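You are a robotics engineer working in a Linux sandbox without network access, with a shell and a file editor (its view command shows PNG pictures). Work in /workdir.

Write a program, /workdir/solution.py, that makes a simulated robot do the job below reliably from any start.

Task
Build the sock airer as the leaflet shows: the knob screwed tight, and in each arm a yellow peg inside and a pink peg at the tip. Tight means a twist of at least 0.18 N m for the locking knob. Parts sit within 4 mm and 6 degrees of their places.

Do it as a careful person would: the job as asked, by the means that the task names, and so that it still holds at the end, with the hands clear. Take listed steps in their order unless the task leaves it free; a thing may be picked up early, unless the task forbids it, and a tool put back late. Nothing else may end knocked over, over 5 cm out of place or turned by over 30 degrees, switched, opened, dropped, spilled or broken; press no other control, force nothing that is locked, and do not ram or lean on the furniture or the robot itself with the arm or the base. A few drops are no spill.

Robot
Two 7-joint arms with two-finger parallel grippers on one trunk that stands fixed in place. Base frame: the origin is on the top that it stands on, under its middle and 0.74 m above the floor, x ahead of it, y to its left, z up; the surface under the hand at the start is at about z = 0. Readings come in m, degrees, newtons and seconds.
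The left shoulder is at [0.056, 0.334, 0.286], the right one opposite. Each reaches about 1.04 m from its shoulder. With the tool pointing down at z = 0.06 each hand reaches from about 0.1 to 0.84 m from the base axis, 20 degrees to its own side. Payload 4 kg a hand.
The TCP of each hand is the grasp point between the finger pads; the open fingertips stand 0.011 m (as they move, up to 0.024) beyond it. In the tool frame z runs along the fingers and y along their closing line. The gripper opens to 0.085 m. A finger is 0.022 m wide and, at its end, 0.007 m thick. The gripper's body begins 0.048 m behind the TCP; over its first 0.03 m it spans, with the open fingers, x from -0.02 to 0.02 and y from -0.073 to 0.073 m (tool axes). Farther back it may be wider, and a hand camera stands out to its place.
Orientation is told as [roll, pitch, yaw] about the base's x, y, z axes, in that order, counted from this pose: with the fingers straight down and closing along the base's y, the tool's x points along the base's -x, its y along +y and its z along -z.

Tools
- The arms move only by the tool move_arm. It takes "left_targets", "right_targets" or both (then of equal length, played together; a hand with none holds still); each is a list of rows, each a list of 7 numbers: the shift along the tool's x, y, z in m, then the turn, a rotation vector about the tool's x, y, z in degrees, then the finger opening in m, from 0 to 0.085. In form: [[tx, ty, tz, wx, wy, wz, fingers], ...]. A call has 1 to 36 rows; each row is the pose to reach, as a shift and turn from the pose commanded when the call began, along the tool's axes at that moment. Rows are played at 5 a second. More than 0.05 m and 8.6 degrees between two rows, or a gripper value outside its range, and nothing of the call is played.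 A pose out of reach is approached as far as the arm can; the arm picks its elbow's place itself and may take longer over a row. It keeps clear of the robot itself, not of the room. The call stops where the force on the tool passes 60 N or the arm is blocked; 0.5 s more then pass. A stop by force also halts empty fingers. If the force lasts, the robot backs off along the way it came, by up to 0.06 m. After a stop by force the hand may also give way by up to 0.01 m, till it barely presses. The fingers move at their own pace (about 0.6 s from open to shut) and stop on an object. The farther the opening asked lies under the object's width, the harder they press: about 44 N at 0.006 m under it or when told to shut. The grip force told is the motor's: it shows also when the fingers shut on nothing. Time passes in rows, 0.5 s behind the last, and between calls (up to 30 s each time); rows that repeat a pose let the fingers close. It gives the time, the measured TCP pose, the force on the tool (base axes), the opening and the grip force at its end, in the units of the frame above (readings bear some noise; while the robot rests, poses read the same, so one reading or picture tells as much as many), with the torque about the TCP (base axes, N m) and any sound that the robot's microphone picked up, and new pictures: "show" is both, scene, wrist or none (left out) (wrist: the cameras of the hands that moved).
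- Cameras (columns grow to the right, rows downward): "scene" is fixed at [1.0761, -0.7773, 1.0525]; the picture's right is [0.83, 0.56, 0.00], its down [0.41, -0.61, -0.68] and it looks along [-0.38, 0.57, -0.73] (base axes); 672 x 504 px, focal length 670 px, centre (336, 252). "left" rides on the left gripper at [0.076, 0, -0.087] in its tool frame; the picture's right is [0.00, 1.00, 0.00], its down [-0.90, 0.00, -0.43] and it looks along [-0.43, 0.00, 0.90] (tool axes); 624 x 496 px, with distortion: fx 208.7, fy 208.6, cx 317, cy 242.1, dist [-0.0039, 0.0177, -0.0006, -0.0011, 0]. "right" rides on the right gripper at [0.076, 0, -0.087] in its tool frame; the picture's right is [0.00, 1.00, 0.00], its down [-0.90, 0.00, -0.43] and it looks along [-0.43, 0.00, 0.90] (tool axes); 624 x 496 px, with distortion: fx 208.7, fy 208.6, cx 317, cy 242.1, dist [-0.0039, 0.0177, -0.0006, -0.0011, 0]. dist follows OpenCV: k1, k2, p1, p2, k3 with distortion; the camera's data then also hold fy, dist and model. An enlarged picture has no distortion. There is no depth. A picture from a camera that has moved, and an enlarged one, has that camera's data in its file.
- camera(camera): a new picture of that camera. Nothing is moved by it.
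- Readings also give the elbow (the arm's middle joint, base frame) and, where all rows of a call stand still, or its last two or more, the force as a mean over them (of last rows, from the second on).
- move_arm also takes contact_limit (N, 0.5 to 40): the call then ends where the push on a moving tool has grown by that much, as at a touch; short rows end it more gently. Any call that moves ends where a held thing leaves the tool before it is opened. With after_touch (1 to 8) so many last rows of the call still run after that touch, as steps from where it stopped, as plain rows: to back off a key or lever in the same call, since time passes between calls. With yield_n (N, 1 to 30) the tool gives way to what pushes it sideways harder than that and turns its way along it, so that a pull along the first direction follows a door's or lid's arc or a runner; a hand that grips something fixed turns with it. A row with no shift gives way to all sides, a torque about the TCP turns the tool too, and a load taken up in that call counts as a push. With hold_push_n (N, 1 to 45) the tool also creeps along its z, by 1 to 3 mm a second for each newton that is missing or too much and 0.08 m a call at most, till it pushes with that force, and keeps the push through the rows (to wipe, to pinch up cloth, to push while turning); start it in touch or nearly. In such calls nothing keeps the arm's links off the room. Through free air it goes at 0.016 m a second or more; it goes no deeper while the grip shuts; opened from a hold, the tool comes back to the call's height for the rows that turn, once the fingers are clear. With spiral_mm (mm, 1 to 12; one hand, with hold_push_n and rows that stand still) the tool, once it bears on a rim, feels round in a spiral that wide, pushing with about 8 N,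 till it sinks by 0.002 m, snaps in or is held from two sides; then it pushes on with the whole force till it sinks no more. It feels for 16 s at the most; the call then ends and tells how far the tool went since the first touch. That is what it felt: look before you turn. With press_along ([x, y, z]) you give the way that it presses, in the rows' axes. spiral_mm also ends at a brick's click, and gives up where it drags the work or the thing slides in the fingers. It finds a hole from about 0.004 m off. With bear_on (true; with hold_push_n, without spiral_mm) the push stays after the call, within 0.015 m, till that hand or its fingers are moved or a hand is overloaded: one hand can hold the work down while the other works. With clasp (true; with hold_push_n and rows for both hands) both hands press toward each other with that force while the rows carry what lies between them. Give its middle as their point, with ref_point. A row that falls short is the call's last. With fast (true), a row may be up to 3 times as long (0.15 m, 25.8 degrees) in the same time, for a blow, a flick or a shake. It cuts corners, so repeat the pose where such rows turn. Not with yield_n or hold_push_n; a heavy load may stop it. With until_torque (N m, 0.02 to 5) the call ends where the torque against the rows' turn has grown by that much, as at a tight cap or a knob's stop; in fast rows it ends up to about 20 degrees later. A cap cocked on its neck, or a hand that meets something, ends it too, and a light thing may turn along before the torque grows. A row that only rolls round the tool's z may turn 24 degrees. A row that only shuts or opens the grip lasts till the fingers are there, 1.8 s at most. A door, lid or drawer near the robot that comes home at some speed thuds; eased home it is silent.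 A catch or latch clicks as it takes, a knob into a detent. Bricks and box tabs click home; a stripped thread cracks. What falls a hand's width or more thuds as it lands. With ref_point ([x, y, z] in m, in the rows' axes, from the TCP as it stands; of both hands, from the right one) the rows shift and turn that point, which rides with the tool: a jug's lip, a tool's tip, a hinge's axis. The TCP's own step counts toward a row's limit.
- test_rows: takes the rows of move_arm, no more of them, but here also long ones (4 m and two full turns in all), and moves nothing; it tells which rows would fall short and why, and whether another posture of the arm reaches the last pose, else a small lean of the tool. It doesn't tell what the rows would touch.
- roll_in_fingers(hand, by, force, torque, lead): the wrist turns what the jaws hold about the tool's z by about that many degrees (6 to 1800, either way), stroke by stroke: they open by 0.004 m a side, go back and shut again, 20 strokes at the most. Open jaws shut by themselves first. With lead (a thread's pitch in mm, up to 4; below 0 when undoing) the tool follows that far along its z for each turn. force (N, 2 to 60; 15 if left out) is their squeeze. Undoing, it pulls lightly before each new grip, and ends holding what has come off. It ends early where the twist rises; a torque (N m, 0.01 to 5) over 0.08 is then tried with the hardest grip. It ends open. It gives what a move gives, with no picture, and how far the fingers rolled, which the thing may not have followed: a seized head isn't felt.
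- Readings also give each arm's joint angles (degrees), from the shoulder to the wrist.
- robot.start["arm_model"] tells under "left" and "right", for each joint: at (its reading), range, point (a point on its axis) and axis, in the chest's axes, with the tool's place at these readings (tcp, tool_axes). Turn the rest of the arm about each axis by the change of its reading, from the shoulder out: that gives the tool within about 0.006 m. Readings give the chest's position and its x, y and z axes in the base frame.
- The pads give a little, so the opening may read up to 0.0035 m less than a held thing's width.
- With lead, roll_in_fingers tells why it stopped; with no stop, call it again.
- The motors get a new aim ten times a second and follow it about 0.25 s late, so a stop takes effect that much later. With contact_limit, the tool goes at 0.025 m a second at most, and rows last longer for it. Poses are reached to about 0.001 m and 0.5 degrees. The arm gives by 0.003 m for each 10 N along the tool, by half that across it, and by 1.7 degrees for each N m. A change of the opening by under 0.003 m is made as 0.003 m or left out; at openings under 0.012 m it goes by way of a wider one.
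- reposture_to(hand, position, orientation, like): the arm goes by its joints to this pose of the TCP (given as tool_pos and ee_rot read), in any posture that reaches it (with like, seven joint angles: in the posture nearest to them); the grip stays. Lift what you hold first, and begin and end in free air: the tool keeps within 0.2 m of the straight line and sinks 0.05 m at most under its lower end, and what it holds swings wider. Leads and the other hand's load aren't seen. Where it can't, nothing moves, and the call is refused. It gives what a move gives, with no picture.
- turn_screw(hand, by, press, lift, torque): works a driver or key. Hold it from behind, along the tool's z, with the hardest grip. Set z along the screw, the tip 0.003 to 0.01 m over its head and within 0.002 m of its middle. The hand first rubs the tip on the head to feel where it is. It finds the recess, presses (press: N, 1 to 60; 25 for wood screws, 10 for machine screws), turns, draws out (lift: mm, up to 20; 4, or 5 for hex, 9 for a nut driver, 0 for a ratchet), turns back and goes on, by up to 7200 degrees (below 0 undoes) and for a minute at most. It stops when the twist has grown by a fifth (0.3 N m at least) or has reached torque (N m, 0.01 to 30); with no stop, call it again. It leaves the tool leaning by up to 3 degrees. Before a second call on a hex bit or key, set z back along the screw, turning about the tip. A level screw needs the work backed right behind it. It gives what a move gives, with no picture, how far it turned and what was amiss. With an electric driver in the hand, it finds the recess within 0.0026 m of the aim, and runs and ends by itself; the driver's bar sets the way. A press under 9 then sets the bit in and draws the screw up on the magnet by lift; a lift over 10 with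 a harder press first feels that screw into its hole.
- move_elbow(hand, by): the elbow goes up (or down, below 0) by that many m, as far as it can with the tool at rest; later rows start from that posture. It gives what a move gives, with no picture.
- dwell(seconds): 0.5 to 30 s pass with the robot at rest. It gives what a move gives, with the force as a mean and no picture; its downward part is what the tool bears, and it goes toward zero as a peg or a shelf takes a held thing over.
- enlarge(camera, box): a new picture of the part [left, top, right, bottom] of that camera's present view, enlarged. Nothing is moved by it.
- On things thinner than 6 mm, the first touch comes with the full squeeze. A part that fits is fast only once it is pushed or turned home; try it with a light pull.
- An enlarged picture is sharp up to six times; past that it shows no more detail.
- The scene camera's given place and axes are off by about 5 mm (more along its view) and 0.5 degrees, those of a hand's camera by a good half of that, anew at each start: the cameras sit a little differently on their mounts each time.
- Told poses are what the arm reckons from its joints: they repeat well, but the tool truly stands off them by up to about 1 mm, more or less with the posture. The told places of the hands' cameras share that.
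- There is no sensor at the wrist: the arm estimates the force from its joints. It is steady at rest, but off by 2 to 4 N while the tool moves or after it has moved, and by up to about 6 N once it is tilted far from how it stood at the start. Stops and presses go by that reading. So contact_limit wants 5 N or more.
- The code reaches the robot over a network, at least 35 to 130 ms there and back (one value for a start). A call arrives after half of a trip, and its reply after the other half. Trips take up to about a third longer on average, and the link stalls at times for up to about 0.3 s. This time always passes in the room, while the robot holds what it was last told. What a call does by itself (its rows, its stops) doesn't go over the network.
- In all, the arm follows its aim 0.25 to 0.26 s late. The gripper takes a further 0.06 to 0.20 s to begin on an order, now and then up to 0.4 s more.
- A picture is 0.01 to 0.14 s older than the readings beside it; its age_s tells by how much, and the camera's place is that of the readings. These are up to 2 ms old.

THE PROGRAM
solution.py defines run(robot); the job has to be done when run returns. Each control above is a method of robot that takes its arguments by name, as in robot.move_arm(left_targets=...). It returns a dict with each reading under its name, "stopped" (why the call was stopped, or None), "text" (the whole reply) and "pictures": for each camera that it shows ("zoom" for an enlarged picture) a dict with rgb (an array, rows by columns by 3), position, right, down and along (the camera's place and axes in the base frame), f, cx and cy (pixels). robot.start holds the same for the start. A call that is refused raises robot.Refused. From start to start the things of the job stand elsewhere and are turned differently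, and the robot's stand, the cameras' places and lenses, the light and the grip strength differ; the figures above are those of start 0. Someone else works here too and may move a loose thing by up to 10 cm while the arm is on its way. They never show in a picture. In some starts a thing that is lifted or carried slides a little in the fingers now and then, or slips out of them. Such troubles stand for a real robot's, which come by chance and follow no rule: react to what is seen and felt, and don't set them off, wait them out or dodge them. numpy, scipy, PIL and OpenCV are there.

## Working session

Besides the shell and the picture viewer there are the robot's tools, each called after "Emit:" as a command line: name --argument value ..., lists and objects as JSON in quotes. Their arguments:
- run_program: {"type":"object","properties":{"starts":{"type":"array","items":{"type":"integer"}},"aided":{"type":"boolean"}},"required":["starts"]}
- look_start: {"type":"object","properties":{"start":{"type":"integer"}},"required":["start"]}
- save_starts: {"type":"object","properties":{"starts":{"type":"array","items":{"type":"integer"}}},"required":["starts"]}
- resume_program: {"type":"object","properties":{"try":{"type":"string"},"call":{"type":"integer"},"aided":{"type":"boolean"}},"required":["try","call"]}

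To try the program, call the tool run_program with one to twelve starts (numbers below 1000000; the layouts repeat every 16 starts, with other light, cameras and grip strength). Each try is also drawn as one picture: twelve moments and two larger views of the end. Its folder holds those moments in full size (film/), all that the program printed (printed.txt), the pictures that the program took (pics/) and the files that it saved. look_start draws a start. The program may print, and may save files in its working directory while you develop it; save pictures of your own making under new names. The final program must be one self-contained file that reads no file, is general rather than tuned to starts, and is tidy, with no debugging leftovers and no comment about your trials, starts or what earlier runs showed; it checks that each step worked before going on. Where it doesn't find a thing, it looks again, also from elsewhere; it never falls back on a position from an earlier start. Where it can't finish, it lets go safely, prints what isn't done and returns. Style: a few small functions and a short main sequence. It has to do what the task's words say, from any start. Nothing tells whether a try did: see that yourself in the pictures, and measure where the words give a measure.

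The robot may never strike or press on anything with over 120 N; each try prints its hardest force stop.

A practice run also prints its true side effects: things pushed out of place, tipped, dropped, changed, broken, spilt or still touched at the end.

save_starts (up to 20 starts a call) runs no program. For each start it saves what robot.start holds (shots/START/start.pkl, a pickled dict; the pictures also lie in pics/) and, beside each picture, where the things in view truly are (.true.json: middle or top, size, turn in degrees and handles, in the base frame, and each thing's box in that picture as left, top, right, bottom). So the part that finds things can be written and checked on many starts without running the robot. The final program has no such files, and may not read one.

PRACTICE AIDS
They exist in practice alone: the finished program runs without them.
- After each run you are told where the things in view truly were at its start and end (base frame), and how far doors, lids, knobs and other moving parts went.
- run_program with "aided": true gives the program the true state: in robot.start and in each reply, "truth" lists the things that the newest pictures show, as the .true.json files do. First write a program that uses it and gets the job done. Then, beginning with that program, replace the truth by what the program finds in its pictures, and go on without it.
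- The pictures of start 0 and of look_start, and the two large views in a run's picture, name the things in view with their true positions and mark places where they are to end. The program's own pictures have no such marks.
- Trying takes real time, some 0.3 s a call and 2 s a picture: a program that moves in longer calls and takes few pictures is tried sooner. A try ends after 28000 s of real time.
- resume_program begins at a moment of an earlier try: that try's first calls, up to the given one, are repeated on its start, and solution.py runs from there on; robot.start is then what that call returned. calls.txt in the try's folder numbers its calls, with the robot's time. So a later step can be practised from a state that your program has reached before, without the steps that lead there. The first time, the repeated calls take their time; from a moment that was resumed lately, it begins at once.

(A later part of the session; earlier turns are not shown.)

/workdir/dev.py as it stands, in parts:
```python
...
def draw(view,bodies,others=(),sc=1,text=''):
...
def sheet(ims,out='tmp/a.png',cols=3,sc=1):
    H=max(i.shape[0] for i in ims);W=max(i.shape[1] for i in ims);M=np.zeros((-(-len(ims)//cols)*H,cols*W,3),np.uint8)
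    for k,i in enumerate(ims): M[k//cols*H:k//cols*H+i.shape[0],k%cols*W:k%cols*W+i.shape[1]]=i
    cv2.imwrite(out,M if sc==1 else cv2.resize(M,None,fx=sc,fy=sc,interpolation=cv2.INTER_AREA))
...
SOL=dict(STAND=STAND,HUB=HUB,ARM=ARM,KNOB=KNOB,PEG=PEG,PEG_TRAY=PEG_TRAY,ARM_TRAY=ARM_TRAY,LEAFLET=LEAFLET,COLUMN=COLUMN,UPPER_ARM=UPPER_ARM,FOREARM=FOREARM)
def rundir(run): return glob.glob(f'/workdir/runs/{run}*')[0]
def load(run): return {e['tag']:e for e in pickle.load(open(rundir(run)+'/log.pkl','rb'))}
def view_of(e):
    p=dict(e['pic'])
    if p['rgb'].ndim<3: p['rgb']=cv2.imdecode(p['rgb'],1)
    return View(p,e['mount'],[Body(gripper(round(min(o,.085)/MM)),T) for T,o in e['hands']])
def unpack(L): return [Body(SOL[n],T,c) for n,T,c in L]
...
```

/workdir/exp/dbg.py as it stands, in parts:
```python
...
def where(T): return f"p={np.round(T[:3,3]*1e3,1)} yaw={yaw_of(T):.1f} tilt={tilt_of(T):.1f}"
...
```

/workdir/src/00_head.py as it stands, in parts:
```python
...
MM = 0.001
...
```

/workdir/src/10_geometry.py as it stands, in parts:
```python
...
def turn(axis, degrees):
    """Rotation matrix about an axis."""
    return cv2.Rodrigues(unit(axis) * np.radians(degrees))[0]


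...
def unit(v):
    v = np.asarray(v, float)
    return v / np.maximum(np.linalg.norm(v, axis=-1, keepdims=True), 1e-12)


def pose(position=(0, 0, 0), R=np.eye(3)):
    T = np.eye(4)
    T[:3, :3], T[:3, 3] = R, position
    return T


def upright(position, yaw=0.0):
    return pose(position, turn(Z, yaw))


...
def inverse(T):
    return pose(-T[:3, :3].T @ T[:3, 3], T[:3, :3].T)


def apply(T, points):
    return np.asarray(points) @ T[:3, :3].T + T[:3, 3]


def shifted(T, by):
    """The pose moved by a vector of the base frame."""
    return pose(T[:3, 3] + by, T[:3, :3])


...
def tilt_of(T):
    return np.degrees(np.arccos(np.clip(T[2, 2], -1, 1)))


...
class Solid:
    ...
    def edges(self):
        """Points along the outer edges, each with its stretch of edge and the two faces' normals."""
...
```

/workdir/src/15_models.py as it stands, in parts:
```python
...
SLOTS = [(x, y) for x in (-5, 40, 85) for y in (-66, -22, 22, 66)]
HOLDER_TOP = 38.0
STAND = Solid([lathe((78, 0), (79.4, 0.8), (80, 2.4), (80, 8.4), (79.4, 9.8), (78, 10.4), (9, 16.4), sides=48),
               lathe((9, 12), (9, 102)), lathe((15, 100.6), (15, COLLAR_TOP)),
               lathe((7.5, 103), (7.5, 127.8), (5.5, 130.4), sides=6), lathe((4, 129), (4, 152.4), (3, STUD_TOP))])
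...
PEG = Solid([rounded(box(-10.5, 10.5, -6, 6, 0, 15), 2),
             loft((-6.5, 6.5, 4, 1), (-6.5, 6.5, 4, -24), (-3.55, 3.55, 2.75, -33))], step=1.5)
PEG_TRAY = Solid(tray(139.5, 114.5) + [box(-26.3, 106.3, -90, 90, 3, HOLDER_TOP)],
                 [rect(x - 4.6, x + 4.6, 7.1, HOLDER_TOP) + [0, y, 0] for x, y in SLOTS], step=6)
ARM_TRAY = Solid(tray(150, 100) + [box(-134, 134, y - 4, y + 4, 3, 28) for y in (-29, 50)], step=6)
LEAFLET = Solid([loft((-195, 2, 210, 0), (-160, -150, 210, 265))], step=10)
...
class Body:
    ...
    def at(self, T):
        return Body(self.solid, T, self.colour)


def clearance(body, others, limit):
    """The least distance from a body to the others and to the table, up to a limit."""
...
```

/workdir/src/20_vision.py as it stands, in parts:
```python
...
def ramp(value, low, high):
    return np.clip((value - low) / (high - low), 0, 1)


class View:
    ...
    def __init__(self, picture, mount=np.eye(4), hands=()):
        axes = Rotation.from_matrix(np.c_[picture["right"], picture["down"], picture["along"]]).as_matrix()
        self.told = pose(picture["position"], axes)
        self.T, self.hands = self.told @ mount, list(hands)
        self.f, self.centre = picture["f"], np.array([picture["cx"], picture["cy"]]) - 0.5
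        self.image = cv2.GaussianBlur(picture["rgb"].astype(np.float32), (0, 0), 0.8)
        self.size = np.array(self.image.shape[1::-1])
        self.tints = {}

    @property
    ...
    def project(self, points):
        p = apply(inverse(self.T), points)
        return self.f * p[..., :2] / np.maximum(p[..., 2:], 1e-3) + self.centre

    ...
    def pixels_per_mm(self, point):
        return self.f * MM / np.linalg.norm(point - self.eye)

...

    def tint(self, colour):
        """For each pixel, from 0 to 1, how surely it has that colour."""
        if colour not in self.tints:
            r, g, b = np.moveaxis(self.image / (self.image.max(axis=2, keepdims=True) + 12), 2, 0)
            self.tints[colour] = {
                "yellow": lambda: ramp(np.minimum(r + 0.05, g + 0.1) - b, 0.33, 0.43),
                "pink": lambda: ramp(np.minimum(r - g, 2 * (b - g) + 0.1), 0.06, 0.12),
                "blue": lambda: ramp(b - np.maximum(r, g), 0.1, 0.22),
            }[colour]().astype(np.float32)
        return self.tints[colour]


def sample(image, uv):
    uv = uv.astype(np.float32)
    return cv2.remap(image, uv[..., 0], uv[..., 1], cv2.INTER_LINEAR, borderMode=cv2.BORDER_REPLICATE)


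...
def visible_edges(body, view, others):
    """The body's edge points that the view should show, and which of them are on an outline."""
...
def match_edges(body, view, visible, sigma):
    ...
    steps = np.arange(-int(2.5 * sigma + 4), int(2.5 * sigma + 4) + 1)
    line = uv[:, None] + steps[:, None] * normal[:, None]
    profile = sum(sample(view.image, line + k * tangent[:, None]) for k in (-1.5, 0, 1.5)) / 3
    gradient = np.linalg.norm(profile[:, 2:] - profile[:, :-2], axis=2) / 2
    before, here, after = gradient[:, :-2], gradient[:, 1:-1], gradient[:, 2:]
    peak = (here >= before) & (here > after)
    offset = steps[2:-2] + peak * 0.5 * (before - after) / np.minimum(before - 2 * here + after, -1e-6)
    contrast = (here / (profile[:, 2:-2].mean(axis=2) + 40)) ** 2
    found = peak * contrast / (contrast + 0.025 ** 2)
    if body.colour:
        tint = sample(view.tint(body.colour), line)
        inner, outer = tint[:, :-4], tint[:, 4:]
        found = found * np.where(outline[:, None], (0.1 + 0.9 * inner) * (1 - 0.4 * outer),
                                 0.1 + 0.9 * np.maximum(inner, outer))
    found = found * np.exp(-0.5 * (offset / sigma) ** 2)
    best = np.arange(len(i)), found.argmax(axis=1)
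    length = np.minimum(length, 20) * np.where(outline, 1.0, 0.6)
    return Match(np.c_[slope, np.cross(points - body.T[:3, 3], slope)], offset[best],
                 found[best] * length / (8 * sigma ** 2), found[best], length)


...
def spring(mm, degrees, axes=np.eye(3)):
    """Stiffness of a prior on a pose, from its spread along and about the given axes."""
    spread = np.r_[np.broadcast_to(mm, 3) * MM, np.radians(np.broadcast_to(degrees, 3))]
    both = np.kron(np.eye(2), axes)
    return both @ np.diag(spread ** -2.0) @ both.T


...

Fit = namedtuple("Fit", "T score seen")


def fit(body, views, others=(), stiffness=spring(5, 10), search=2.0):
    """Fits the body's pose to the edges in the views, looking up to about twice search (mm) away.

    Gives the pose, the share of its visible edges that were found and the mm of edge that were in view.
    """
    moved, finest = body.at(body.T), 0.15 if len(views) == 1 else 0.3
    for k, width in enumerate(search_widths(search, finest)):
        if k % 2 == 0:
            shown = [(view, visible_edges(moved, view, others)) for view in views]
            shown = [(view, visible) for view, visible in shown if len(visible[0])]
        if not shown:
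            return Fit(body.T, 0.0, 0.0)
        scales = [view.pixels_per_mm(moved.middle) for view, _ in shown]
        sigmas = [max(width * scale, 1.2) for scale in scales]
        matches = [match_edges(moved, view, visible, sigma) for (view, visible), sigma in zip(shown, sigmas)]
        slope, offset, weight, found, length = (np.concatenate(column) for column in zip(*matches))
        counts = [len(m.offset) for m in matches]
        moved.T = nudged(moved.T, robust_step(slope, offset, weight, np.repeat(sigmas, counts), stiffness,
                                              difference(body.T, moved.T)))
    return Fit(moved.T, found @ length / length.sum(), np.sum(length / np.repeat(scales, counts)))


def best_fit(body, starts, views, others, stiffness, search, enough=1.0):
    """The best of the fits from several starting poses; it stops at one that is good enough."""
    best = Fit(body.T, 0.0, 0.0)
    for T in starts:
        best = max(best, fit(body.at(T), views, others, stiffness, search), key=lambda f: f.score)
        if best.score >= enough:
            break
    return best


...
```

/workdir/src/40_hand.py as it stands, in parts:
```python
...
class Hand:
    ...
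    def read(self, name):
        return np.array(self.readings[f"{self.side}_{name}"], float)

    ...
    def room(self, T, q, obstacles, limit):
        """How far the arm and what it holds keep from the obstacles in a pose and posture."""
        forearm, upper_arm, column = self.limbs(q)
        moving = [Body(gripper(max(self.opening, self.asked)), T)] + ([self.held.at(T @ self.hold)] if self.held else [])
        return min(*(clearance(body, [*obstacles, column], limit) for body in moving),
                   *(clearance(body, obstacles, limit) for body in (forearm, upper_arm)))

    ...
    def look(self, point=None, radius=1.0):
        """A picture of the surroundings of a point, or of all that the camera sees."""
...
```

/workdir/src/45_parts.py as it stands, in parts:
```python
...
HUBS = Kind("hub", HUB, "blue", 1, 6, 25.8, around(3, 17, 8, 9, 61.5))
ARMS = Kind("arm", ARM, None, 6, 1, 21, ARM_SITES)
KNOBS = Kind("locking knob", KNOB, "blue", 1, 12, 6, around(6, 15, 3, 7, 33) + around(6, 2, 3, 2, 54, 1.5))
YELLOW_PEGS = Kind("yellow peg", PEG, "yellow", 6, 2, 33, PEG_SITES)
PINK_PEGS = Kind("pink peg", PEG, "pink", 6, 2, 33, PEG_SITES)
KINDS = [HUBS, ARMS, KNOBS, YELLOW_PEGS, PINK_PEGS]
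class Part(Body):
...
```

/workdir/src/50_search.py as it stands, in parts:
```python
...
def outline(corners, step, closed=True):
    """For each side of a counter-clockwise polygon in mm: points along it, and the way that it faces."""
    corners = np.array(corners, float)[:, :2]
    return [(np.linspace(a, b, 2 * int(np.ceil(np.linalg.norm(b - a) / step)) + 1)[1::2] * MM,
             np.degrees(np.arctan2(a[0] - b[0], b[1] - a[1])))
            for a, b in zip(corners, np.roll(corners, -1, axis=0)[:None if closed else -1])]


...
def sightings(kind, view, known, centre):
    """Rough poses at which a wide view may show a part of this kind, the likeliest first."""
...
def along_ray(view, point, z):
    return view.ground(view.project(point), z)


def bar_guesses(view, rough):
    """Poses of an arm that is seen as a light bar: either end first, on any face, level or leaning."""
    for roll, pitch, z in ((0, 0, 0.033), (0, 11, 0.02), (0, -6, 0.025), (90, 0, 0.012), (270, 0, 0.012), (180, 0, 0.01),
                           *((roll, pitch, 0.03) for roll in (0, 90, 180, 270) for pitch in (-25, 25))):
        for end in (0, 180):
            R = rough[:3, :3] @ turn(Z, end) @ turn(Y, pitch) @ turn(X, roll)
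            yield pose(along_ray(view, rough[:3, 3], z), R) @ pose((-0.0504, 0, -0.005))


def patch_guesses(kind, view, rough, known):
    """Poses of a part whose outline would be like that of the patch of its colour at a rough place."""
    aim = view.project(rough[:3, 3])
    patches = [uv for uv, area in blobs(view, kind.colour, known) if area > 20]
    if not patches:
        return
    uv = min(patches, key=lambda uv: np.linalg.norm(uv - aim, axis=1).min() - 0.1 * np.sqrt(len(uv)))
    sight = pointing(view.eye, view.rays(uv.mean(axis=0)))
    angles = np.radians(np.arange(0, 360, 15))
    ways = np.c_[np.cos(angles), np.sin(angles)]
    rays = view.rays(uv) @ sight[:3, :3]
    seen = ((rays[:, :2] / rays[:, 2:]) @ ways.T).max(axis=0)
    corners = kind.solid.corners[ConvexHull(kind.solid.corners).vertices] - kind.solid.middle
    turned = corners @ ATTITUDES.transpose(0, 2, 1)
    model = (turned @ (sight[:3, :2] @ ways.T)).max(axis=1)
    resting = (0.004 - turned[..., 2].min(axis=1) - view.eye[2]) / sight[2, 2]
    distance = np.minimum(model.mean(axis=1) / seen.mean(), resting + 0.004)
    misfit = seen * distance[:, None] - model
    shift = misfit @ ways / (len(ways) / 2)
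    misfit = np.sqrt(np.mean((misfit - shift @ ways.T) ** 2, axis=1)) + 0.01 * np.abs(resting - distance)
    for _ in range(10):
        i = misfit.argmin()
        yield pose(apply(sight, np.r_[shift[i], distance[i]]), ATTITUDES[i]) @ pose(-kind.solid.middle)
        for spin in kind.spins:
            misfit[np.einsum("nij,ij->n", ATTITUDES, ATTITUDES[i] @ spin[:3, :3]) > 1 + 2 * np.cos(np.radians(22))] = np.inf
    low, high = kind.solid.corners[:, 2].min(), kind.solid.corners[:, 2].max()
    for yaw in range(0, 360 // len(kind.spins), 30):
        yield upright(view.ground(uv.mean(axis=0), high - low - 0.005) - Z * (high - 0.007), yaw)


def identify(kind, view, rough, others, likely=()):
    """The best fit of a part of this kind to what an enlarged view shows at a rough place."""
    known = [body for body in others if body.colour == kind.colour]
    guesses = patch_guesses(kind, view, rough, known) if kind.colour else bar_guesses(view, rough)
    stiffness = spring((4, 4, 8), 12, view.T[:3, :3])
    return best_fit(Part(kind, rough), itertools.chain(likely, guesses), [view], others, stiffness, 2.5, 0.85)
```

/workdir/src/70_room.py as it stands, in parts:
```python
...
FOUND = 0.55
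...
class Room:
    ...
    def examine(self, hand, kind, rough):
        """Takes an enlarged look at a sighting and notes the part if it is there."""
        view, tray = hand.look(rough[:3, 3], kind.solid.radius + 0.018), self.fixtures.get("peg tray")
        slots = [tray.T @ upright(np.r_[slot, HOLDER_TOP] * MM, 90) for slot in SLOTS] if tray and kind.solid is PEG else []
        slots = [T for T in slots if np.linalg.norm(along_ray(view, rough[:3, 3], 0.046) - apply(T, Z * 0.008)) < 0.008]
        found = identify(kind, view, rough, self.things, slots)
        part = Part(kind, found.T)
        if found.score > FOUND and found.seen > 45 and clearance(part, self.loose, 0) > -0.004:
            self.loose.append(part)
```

View /workdir/tmp/a.png

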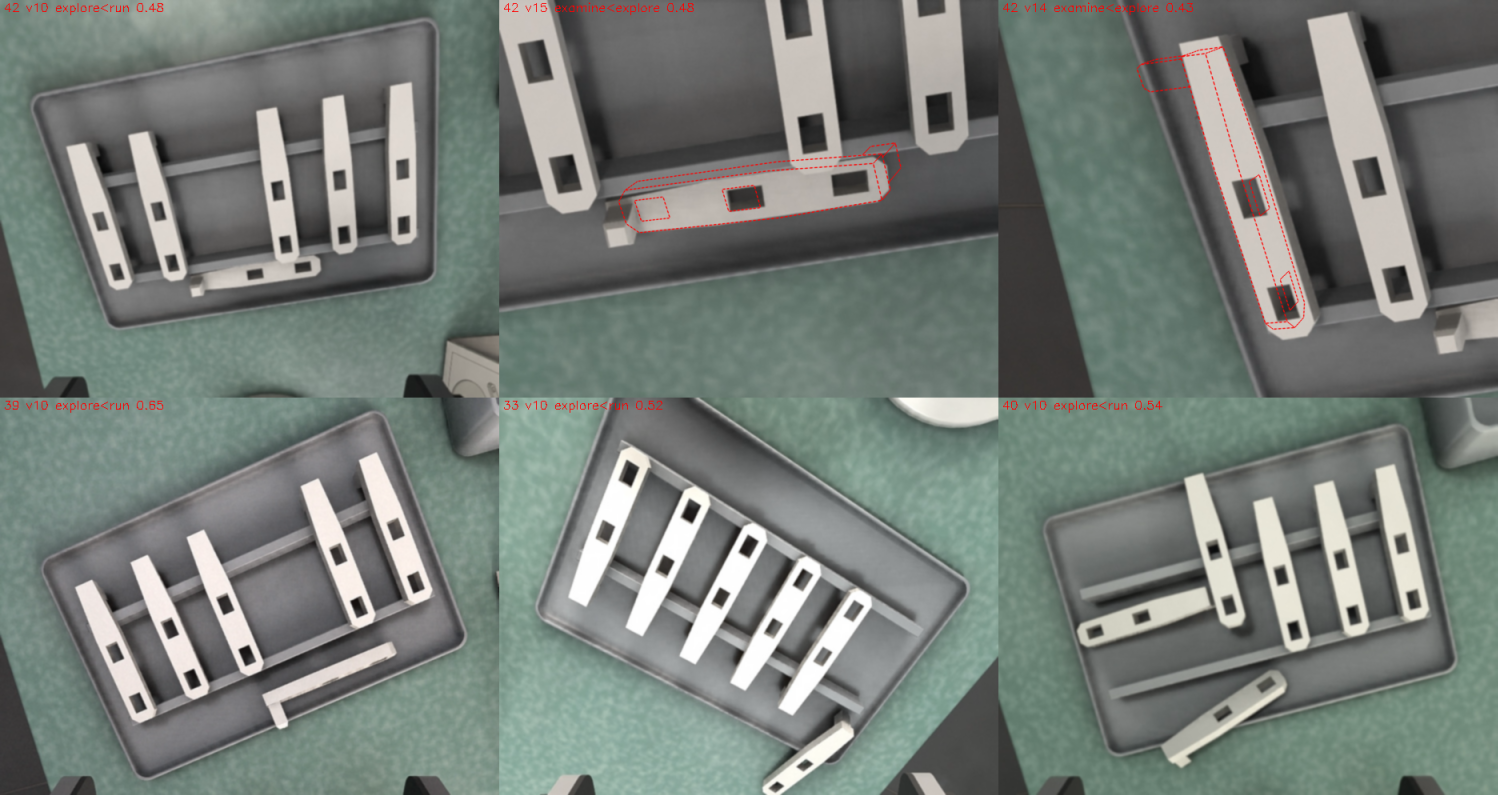

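```bash
cd /workdir && python3 - <<'E'
p='src/20_vision.py'; s=open(p).read()
s=s.replace('''Fit = namedtuple("Fit", "T score seen")
''','''class Fit(namedtuple("Fit", "T score seen")):
    """A pose, the share of the body's visible edges that were found there, and the mm of edge in view."""

    @property
    def evidence(self):
        return (self.score - 0.35) * self.seen


def slide(body, view, others, reach):
    """Slides the body across the view, by up to reach (mm), to where its edges roughly meet the picture's."""
    (i, outline), edges, scale = visible_edges(body, view, others), body.solid.edges, view.pixels_per_mm(body.middle)
    if not len(i):
        return Fit(body.T, 0.0, 0.0)
    uv, ahead = (view.project(apply(body.T, edges.points[i] + k * edges.along[i])) for k in (0, 1))
    way = np.rint(np.arctan2(*(ahead - uv).T) / np.pi * 12).astype(int) % 12
    length = np.linalg.norm(ahead - uv, axis=1) / scale * np.where(outline, 1.0, 0.6)
    shifts = np.array(list(itertools.product(np.arange(-reach, reach + 0.1, 1.25), repeat=2)))
    x, y = np.clip(np.rint((uv + scale * shifts[:, None]) / 2).astype(int), 0, view.size // 2 - 1).T
    score = length @ view.ridges(round(0.45 * scale))[way[:, None], y, x] / length.sum()
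    best = score.argmax()
    return Fit(shifted(body.T, view.T[:3, :2] @ shifts[best] * MM), score[best], length.sum())
''')
s=s.replace('''    """Fits the body's pose to the edges in the views, looking up to about twice search (mm) away.

    Gives the pose, the share of its visible edges that were found and the mm of edge that were in view.
    """''','''    """Fits the body's pose to the edges in the views, looking up to about twice search (mm) away."""''')
s=s.replace('''    best = Fit(body.T, 0.0, 0.0)
    for T in starts:
        best = max(best, fit(body.at(T), views, others, stiffness, search), key=lambda f: f.score)
        if best.score >= enough:
            break
    return best
''','''    fits = []
    for T in starts:
        fits.append(fit(body.at(T), views, others, stiffness, search))
        if fits[-1].score >= enough:
            break
    return max(fits, key=lambda found: found.evidence, default=Fit(body.T, 0.0, 0.0))
''')
s=s.replace('''        self.tints = {}
''','''        self.tints, self.ridge_maps = {}, {}
''')
s=s.replace('''    def tint(self, colour):
''','''    def ridges(self, slack):
        """At half size and for twelve directions: how surely an edge runs that way within slack pixels."""
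        if slack not in self.ridge_maps:
            small = cv2.pyrDown(self.image)
            gx, gy = (cv2.Sobel(small, -1, *order) / (8 * (small.mean(axis=2, keepdims=True) + 40)) for order in ((1, 0), (0, 1)))
            whole = np.sum(gx ** 2 + gy ** 2, axis=2) + 1e-9
            across = [np.sum((gx * np.cos(a) - gy * np.sin(a)) ** 2, axis=2) for a in np.radians(np.arange(0, 180, 15))]
            sure = [ramp(part / whole, 0.8, 0.93) * whole / (whole + 0.05 ** 2) for part in across]
            self.ridge_maps[slack] = np.array([cv2.GaussianBlur(cv2.dilate(layer, np.ones((3, 3)), iterations=slack // 2),
                                                                (0, 0), 0.5 + slack / 3) for layer in sure])
        return self.ridge_maps[slack]

    def tint(self, colour):
''')
open(p,'w').write(s)
E
cat > tmp/t1.py <<'E'
exec(open('/workdir/dev.py').read())
ims=[]
for s,tags in ((42,('v35','v37','v40')),(33,('v34',)),(43,('v35',)),(44,('v33',)),(41,('v33',)),(46,('v33',))):
    L=load(f'012_start{s}')
    for t in tags:
        v=view_of(L[t]); im=v.image[:,:,::-1].astype(np.uint8); ti=(v.tint('pink')*255).astype(np.uint8)
        ims+=[im,np.dstack([ti,ti,(v.tint('yellow')*255).astype(np.uint8)])]
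        print(s,t,v.image[240:256,304:320].mean((0,1)))
sheet(ims,cols=6,sc=0.4)
E
python3 tmp/t1.py
```

```text
42 v35 [253.92 165.73 195.51]
42 v37 [253.97 154.22 183.1 ]
42 v40 [253.43 151.65 182.14]
33 v34 [231.29 132.66 164.65]
43 v35 [197.51 111.11 138.8 ]
44 v33 [254.31 200.31 229.31]
41 v33 [247.92 161.42 185.33]
46 v33 [230.8  142.66 175.38]
```

View /workdir/tmp/a.png

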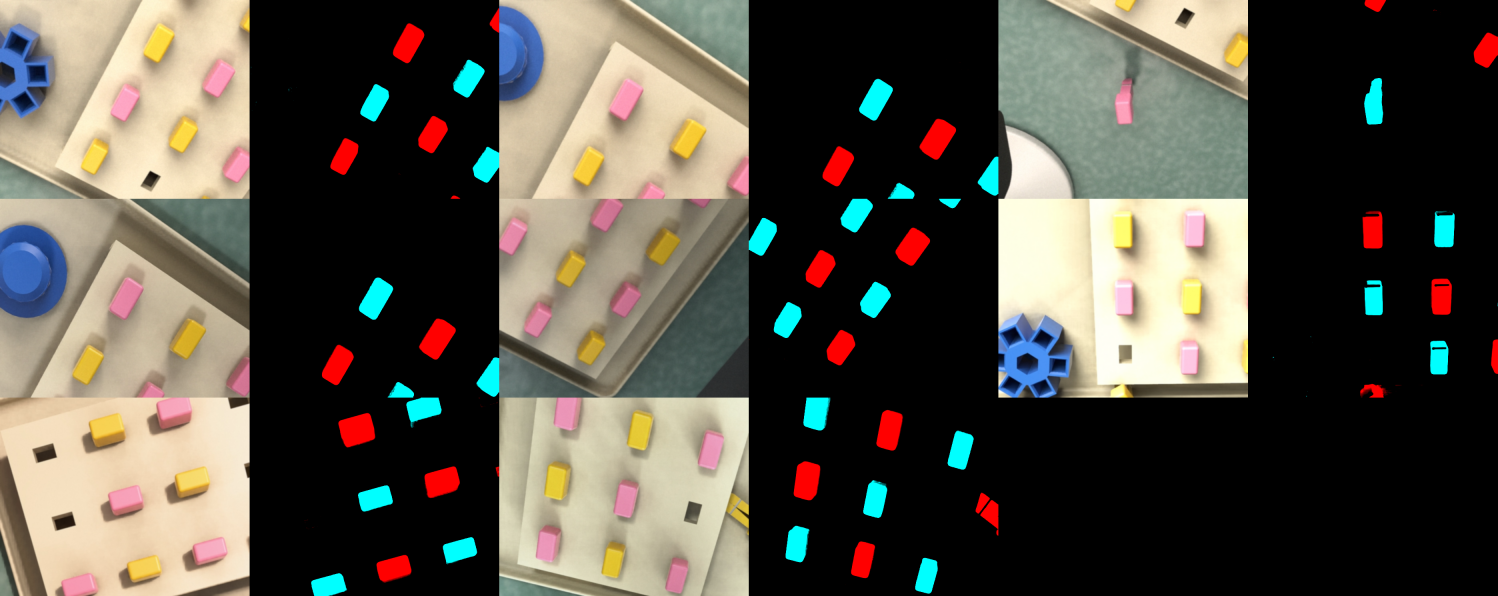

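```bash
cd /workdir && python3 - <<'E'
p='src/20_vision.py'; s=open(p).read()
s=s.replace('''    found = peak * contrast / (contrast + 0.025 ** 2)
    if body.colour:
        tint = sample(view.tint(body.colour), line)
        inner, outer = tint[:, :-4], tint[:, 4:]
        found = found * np.where(outline[:, None], (0.1 + 0.9 * inner) * (1 - 0.4 * outer),
                                 0.1 + 0.9 * np.maximum(inner, outer))
    found = found * np.exp(-0.5 * (offset / sigma) ** 2)
''','''    found = contrast / (contrast + 0.025 ** 2)
    if body.colour:
        tint = sample(view.tint(body.colour), line)
        inner, outer = tint[:, :-4], tint[:, 4:]
        found = np.where(outline[:, None], np.maximum(found * (0.1 + 0.9 * inner) * (1 - 0.4 * outer), inner - outer),
                         found * (0.1 + 0.9 * np.maximum(inner, outer)))
    found = found * peak * np.exp(-0.5 * (offset / sigma) ** 2)
''')
s=s.replace('''self.tints[colour] = {
                "yellow": lambda: ramp(np.minimum(r + 0.05, g + 0.1) - b, 0.33, 0.43),
                "pink": lambda: ramp(np.minimum(r - g, 2 * (b - g) + 0.1), 0.06, 0.12),
                "blue": lambda: ramp(b - np.maximum(r, g), 0.1, 0.22),
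            }[colour]().astype(np.float32)
''','''tint = {"yellow": lambda: ramp(np.minimum(r + 0.05, g + 0.1) - b, 0.33, 0.43),
                    "pink": lambda: ramp(np.minimum(r - g, 2 * (b - g) + 0.1), 0.06, 0.12),
                    "blue": lambda: ramp(b - np.maximum(r, g), 0.1, 0.22)}[colour]().astype(np.float32)
            glare = self.image.min(axis=2) > 205
            self.tints[colour] = np.where(glare, cv2.morphologyEx(tint, cv2.MORPH_CLOSE, np.ones((9, 9))), tint)
''')
open(p,'w').write(s)
p='src/50_search.py'; s=open(p).read()
a=s.index('def bar_guesses'); b=s.index('def patch_guesses'); c=s.index('def identify')
s=s[:a]+'''def bar_guesses(view, rough):
    """Poses of an arm that is seen as a light bar: either end first, on any face, level or leaning."""
    lies = [(roll, pitch, 0.012 if abs(pitch) < 20 else 0.028) for roll in range(0, 360, 30) for pitch in (-25, 0, 25)]
    lies += [(roll, pitch, z) for roll in range(0, 360, 90) for pitch, z in ((0, 0.033), (-12, 0.02), (12, 0.02))]
    for (roll, pitch, z), yaw in itertools.product(lies, (-4, 0, 4, 176, 180, 184)):
        R = rough[:3, :3] @ turn(Z, yaw) @ turn(Y, pitch) @ turn(X, roll)
        yield pose(along_ray(view, rough[:3, 3], z), R) @ pose((-0.0504, 0, -0.005))


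'''+s[b:c]+'''def grounded(body, view, others):
    """The body's pose moved along the view onto the table or tray beneath it, if it is about there."""
    in_tray = any(np.all(np.abs(apply(inverse(tray.T), body.middle)[:2]) < tray.solid.half[:2])
                  for tray in others if tray.solid in (PEG_TRAY, ARM_TRAY))
    drop, ray = body.bottom - 0.004 * in_tray, unit(body.middle - view.eye)
    return shifted(body.T, ray * drop / max(-ray[2], 0.4)) if drop < 0.007 else None


def slotted(peg, view, others):
    """The fit of a peg in the slot of the peg holder that it is seen at, if there is one."""
    head = along_ray(view, peg.T[:3, 3], (HOLDER_TOP + 8) * MM)
    slots = [tray.T @ upright(np.r_[slot, HOLDER_TOP] * MM, 90) for tray in others if tray.solid is PEG_TRAY for slot in SLOTS]
    slots = [T for T in slots if np.linalg.norm(head - apply(T, Z * 0.008)) < 0.01]
    return best_fit(peg, slots, [view], others, spring((3, 3, 0.3), (1, 1, 5)), 2.5)


def identify(kind, view, rough, others):
    """The best fit of a part of this kind to what an enlarged view shows at a rough place."""
    part, known = Part(kind, rough), [body for body in others if body.colour == kind.colour]
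    if kind.solid is PEG and (found := slotted(part, view, others)).score > 0.7:
        return found
    if kind.colour:
        starts = list(patch_guesses(kind, view, rough, known))
    else:
        slid = [slide(part.at(T), view, others, 10) for T in bar_guesses(view, rough)]
        starts = [found.T for found in sorted(slid, key=lambda found: -found.evidence)[:12]]
    found = best_fit(part, starts, [view], others, spring((4, 4, 8), 12, view.T[:3, :3]), 2.0)
    resting = grounded(part.at(found.T), view, others)
    return found if resting is None else fit(part.at(resting), [view], others, spring((4, 4, 0.5), 4, view.T[:3, :3]), 1.0)
'''
open(p,'w').write(s)
p='src/70_room.py'; s=open(p).read()
a=s.index('        view, tray = hand.look(rough'); b=s.index('        part = Part(kind, found.T)')
s=s[:a]+'''        found = identify(kind, hand.look(rough[:3, 3], kind.solid.radius + 0.018), rough, self.things)
'''+s[b:]
open(p,'w').write(s)
E
cat > tmp/t2.py <<'E'
# offline replay of the survey
exec(open('/workdir/dev.py').read())
def truth(s):
    for f in glob.glob(f'/workdir/shots/{s%16 if s%16!=9 else 25}/**/*scene*.true.json',recursive=True):
        d=json.load(open(f)); return d if isinstance(d,list) else d['things']
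    return []
ims=[];out={}
for s in map(int,sys.argv[1:]):
    L=load(f'012_start{s}'); E=list(L.values()); t0=time.time()
    fixed=[b for b in unpack(pickle.load(open(rundir(f'012_start{s}')+'/room.pkl','rb'))['things']) if b.solid in(STAND,PEG_TRAY,ARM_TRAY,LEAFLET)]
    wides=[i for i,e in enumerate(E) if e['why'].startswith('explore') and e['point'] is None]; loose=[]; rep=[]; tr=truth(s)
    for w,kinds in zip(wides,([ARMS],[HUBS,KNOBS,YELLOW_PEGS,PINK_PEGS])):
        wide=view_of(E[w]); zs=list(itertools.takewhile(lambda e:e['why'].startswith('examine'),E[w+2:]))
        for kind in kinds:
            for rough in sightings(kind,wide,[b for b in fixed if b.solid is LEAFLET]+[b for b in loose if b.kind is kind],E[w+1]['point']):
                if sum(b.kind is kind for b in loose)>=kind.count: break
                e=min(zs,key=lambda e:np.linalg.norm(e['point']-rough[:3,3])); v=view_of(e if np.linalg.norm(e['point']-rough[:3,3])<0.02 else E[w+1])
                f=identify(kind,v,rough,fixed+loose); p=Part(kind,f.T); ok=f.score>FOUND and f.seen>45 and clearance(p,loose,0)>-0.004
                err=min([np.linalg.norm(p.middle-t['centre']) for t in tr]+[1])*1e3
                if ok: loose.append(p)
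                rep.append(f"{kind.name[0]}{'' if ok else '!'}{f.score:.2f}/{err if err<20 else -1:.0f}")
                if ok and (f.score<0.8 or 4<err<20): ims.append(draw(v,[p],fixed+loose,1,f'{s} {f.score:.2f} err {err:.0f} tilt {tilt_of(p.T):.0f}'))
    print(s,[k.count-sum(b.kind is k for b in loose) for k in KINDS],' '.join(rep),f'{time.time()-t0:.0f}s',flush=True)
    pickle.dump(dict(fixed=[([k for k in SOL if SOL[k] is b.solid][0],b.T,None) for b in fixed],loose=[(KINDS.index(b.kind),b.T) for b in loose]),open(f'tmp/scene{s%16}.pkl','wb'))
pickle.dump(ims,open(f'tmp/ims{sys.argv[1]}.pkl','wb'))
E
(python3 tmp/t2.py 33 36 40 39 41 42 > tmp/o1.txt 2>&1 & python3 tmp/t2.py 43 44 45 46 32 34 > tmp/o2.txt 2>&1; wait); cat tmp/o1.txt tmp/o2.txt
```

```text
33 [0, 0, 0, 0, 0] a0.94/2 a0.87/2 a0.85/2 a0.90/3 a0.91/5 a0.78/-1 h!0.04/-1 h0.84/1 l0.82/-1 y0.93/-1 y0.94/2 y0.96/2 y0.94/2 y0.86/2 y0.85/2 p0.87/-1 p0.75/2 p0.75/-1 p0.96/2 p0.90/2 p0.67/1 10s
36 [0, 0, 0, 1, 0] a0.84/1 a0.97/2 a0.90/-1 a0.97/1 a0.89/1 a0.91/2 h!0.05/-1 h0.83/3 l0.81/-1 y!0.50/-1 y0.93/3 y0.93/3 y0.94/2 y0.95/3 y0.92/2 p0.97/-1 p0.96/3 p0.94/3 p0.96/3 p0.89/-1 p0.91/3 10s
40 [0, 0, 0, 0, 1] a0.91/1 a0.89/4 a0.79/2 a0.91/2 a0.81/-1 a0.91/3 h!0.04/-1 h0.90/0 l0.76/-1 y0.89/-1 y0.91/1 y0.79/1 y0.82/1 y0.84/0 y0.87/1 p!0.85/-1 p0.81/2 p0.73/1 p0.72/-1 p0.78/1 p0.78/-1 11s
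39 [0, 0, 0, 0, 0] a0.92/2 a0.88/1 a0.89/2 a0.89/2 a0.89/-1 a0.62/-1 h0.90/3 l!0.13/-1 l0.79/-1 y0.96/-1 y0.94/2 y0.94/2 y0.75/16 y0.83/2 y0.93/3 p0.97/-1 p0.93/2 p0.70/17 p0.84/3 p0.80/-1 p0.91/2 11s
41 [1, 0, 0, 0, 0] a0.98/-1 a0.90/-1 a0.98/-1 a0.92/-1 a0.93/-1 a0.84/-1 h!0.02/-1 h!0.53/-1 l0.76/-1 y0.85/-1 y0.84/-1 y0.85/-1 y0.90/-1 y0.72/-1 y0.82/-1 p0.81/-1 p0.98/-1 p0.66/-1 p0.69/-1 p0.63/-1 p0.80/-1 11s
42 [0, 0, 1, 0, 1] a0.90/2 a0.94/2 a0.91/-1 a0.92/3 a0.94/1 a0.74/3 h0.77/2 l!0.02/-1 l!0.24/-1 y0.82/-1 y0.84/2 y0.86/3 y0.90/2 y0.89/2 y0.92/3 p0.74/-1 p!0.49/1 p0.71/-1 p0.71/2 p0.75/2 p0.78/4 10s
43 [0, 0, 0, 0, 0] a0.93/4 a0.89/2 a0.91/6 a0.83/-1 a0.81/2 a0.90/4 h!0.04/-1 h0.80/1 l0.80/-1 y0.74/-1 y0.89/1 y0.96/1 y0.93/1 y0.90/2 y0.57/12 p0.65/-1 p0.72/1 p0.56/-1 p0.55/-1 p0.80/-1 p0.91/1 10s
44 [0, 0, 0, 0, 1] a0.98/3 a0.92/2 a0.94/2 a0.94/2 a0.92/2 a0.93/-1 h0.66/3 l!0.00/-1 l0.68/-1 y0.58/-1 y0.76/8 y!0.22/-1 y0.69/10 y!0.44/-1 y0.74/1 y0.83/1 y0.71/2 p0.57/-1 p0.57/3 p!0.50/-1 p0.67/11 p0.65/15 p0.73/2 13s
45 [0, 0, 0, 0, 0] a0.95/1 a0.94/1 a0.78/-1 a0.92/2 a0.83/2 a0.87/1 h!0.11/-1 h0.82/1 l0.67/-1 y0.73/-1 y0.92/1 y0.92/1 y0.86/1 y0.90/1 y0.83/2 p0.89/-1 p0.80/1 p0.93/-1 p0.80/1 p0.81/2 p0.82/1 10s
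46 [0, 0, 0, 0, 2] a0.84/2 a0.87/2 a0.87/2 a0.77/2 a0.81/1 a0.94/-1 h!0.13/-1 h0.86/1 l0.69/-1 y0.96/2 y0.56/-1 y0.92/3 y0.93/2 y0.92/1 y0.89/1 p0.76/-1 p0.73/2 p0.89/-1 p!0.97/1 p!0.97/1 p0.88/1 11s
32 [0, 0, 0, 0, 0] a0.89/11 a0.95/2 a0.95/1 a0.88/2 a0.90/1 a0.87/-1 h0.80/3 l!0.01/-1 l0.79/-1 y0.73/-1 y0.82/9 y0.74/11 y0.89/4 y0.84/4 y0.86/3 p0.78/-1 p0.73/4 p0.61/-1 p0.67/-1 p0.78/3 p0.78/3 12s
34 [0, 0, 1, 0, 0] a0.90/5 a0.90/5 a0.79/-1 a0.92/3 a0.91/3 a0.87/2 h!0.11/-1 h0.75/2 l!0.30/-1 l!0.00/-1 y0.94/-1 y0.85/1 y0.92/1 y0.93/1 y0.97/1 y0.96/1 p0.60/-1 p0.58/1 p0.74/1 p0.72/1 p0.87/-1 p0.85/2 11s
```

```bash
cd /workdir && python3 - <<'E'
exec(open('/workdir/dev.py').read())
ims=pickle.load(open('tmp/ims33.pkl','rb'))+pickle.load(open('tmp/ims43.pkl','rb'))
out=[]
for im in ims:
    c=im[124:372,188:436].copy(); c[:20]=im[:20,:248]; out.append(c)
print(len(out)); sheet(out,cols=12,sc=0.62)
E
```

```text
78
```

View /workdir/tmp/a.png

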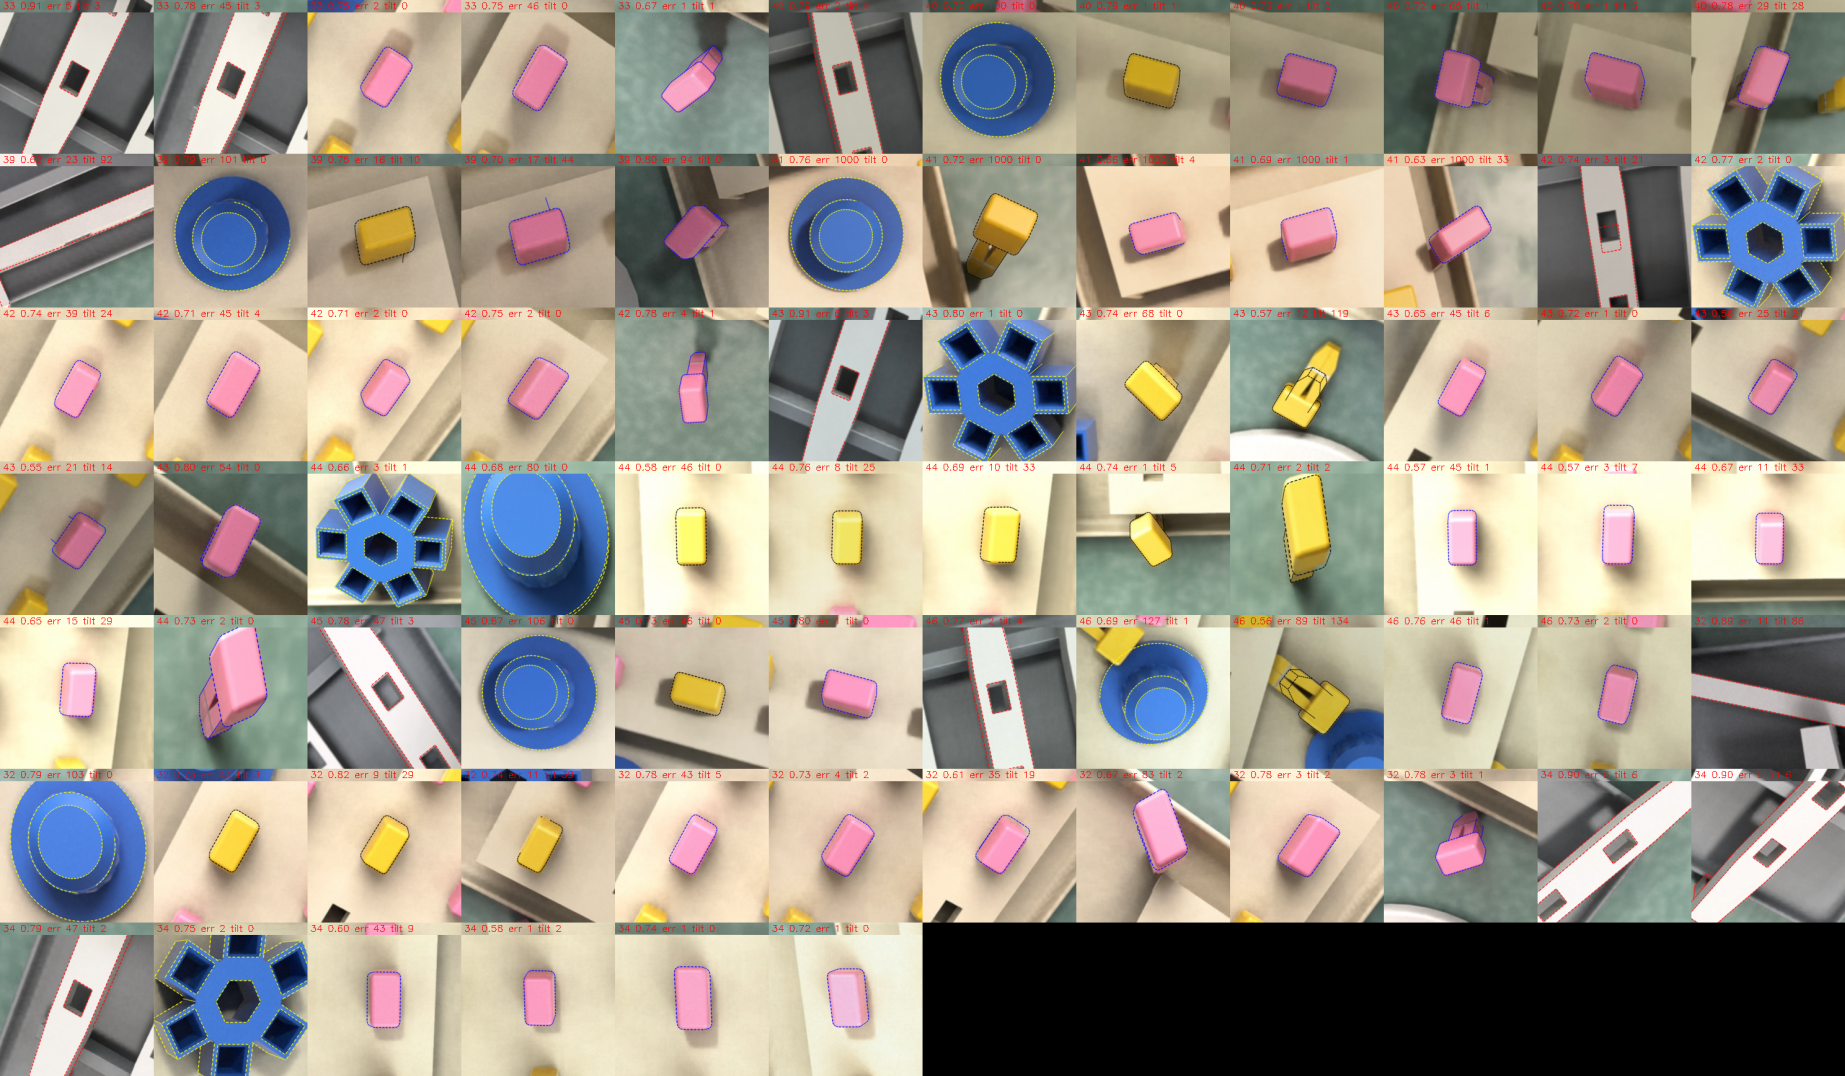

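```bash
cd /workdir && cat > tmp/t3.py <<'E'
exec(open('/workdir/dev.py').read())
ims=[]
for s,tag,kind in((42,'v28',KNOBS),(34,'v24',KNOBS),(34,'v25',KNOBS),(41,'v23',HUBS)):
    L=load(f'012_start{s}'); e=L[tag]; v=view_of(e); oth=[b for b in unpack(e['things']) if b.solid in(PEG_TRAY,)]
    g=list(patch_guesses(kind,v,pose(e['point']),[]))
    fs=[fit(Part(kind,T),[v],oth,spring((4,4,8),12,v.T[:3,:3]),2.0) for T in g]
    print(s,tag,[(round(tilt_of(T)),round(T[2,3]*1e3),round(f.score,2),round(f.seen)) for T,f in zip(g,fs)])
    f=max(fs,key=lambda f:f.evidence); print(f.T[:3,3]*1e3,tilt_of(f.T))
    ims+=[draw(v,[Part(kind,g[-1])],oth),draw(v,[Part(kind,f.T)],oth)]
sheet(ims,cols=4,sc=0.6)
E
python3 tmp/t3.py
```

```text
42 v28 [(165, 28, np.float64(0.93), 240), (150, 29, np.float64(0.89), 168), (165, 28, np.float64(0.98), 213), (0, 0, np.float64(0.76), 325), (165, 28, np.float64(0.95), 235), (150, 29, np.float64(0.81), 181), (150, 29, np.float64(0.92), 158), (30, 13, np.float64(0.47), 332), (30, 13, np.float64(0.45), 324), (30, 13, np.float64(0.49), 325), (0, 2, np.float64(0.75), 287)]
[444.49 296.41   6.78] 177.83366198794087
34 v24 [(165, 28, np.float64(0.82), 218), (0, 2, np.float64(0.73), 346), (120, 28, np.float64(0.78), 143), (165, 27, np.float64(0.83), 218), (165, 27, np.float64(0.83), 218), (60, 21, np.float64(0.4), 304), (135, 29, np.float64(0.4), 218), (135, 29, np.float64(0.4), 217), (150, 28, np.float64(0.37), 218), (150, 28, np.float64(0.32), 219), (0, 2, np.float64(0.23), 273)]
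[455.55 255.23   3.8 ] 0.15018700531402085
34 v25 [(30, 61, np.float64(0.25), 377), (150, 85, np.float64(0.33), 248), (15, 58, np.float64(0.26), 343), (180, 85, np.float64(0.29), 248), (15, 60, np.float64(0.24), 345), (15, 65, np.float64(0.22), 395), (150, 87, np.float64(0.3), 249), (15, 69, np.float64(0.23), 399), (30, 67, np.float64(0.26), 399), (150, 90, np.float64(0.22), 250), (0, 2, np.float64(0.19), 390)]
[459.16 141.7   75.62] 144.21776473335484
41 v23 [(15, 8, np.float64(0.7), 532), (165, 33, np.float64(0.88), 296), (15, 8, np.float64(0.19), 530), (165, 33, np.float64(0.16), 333), (15, 8, np.float64(0.19), 589), (165, 33, np.float64(0.16), 364), (15, 8, np.float64(0.2), 553), (165, 33, np.float64(0.17), 339), (165, 33, np.float64(0.46), 342), (15, 8, np.float64(0.6), 541), (0, 2, np.float64(0.22), 519), (0, 2, np.float64(0.23), 519)]
[214.07 128.1    2.26] 12.430813419669018
```

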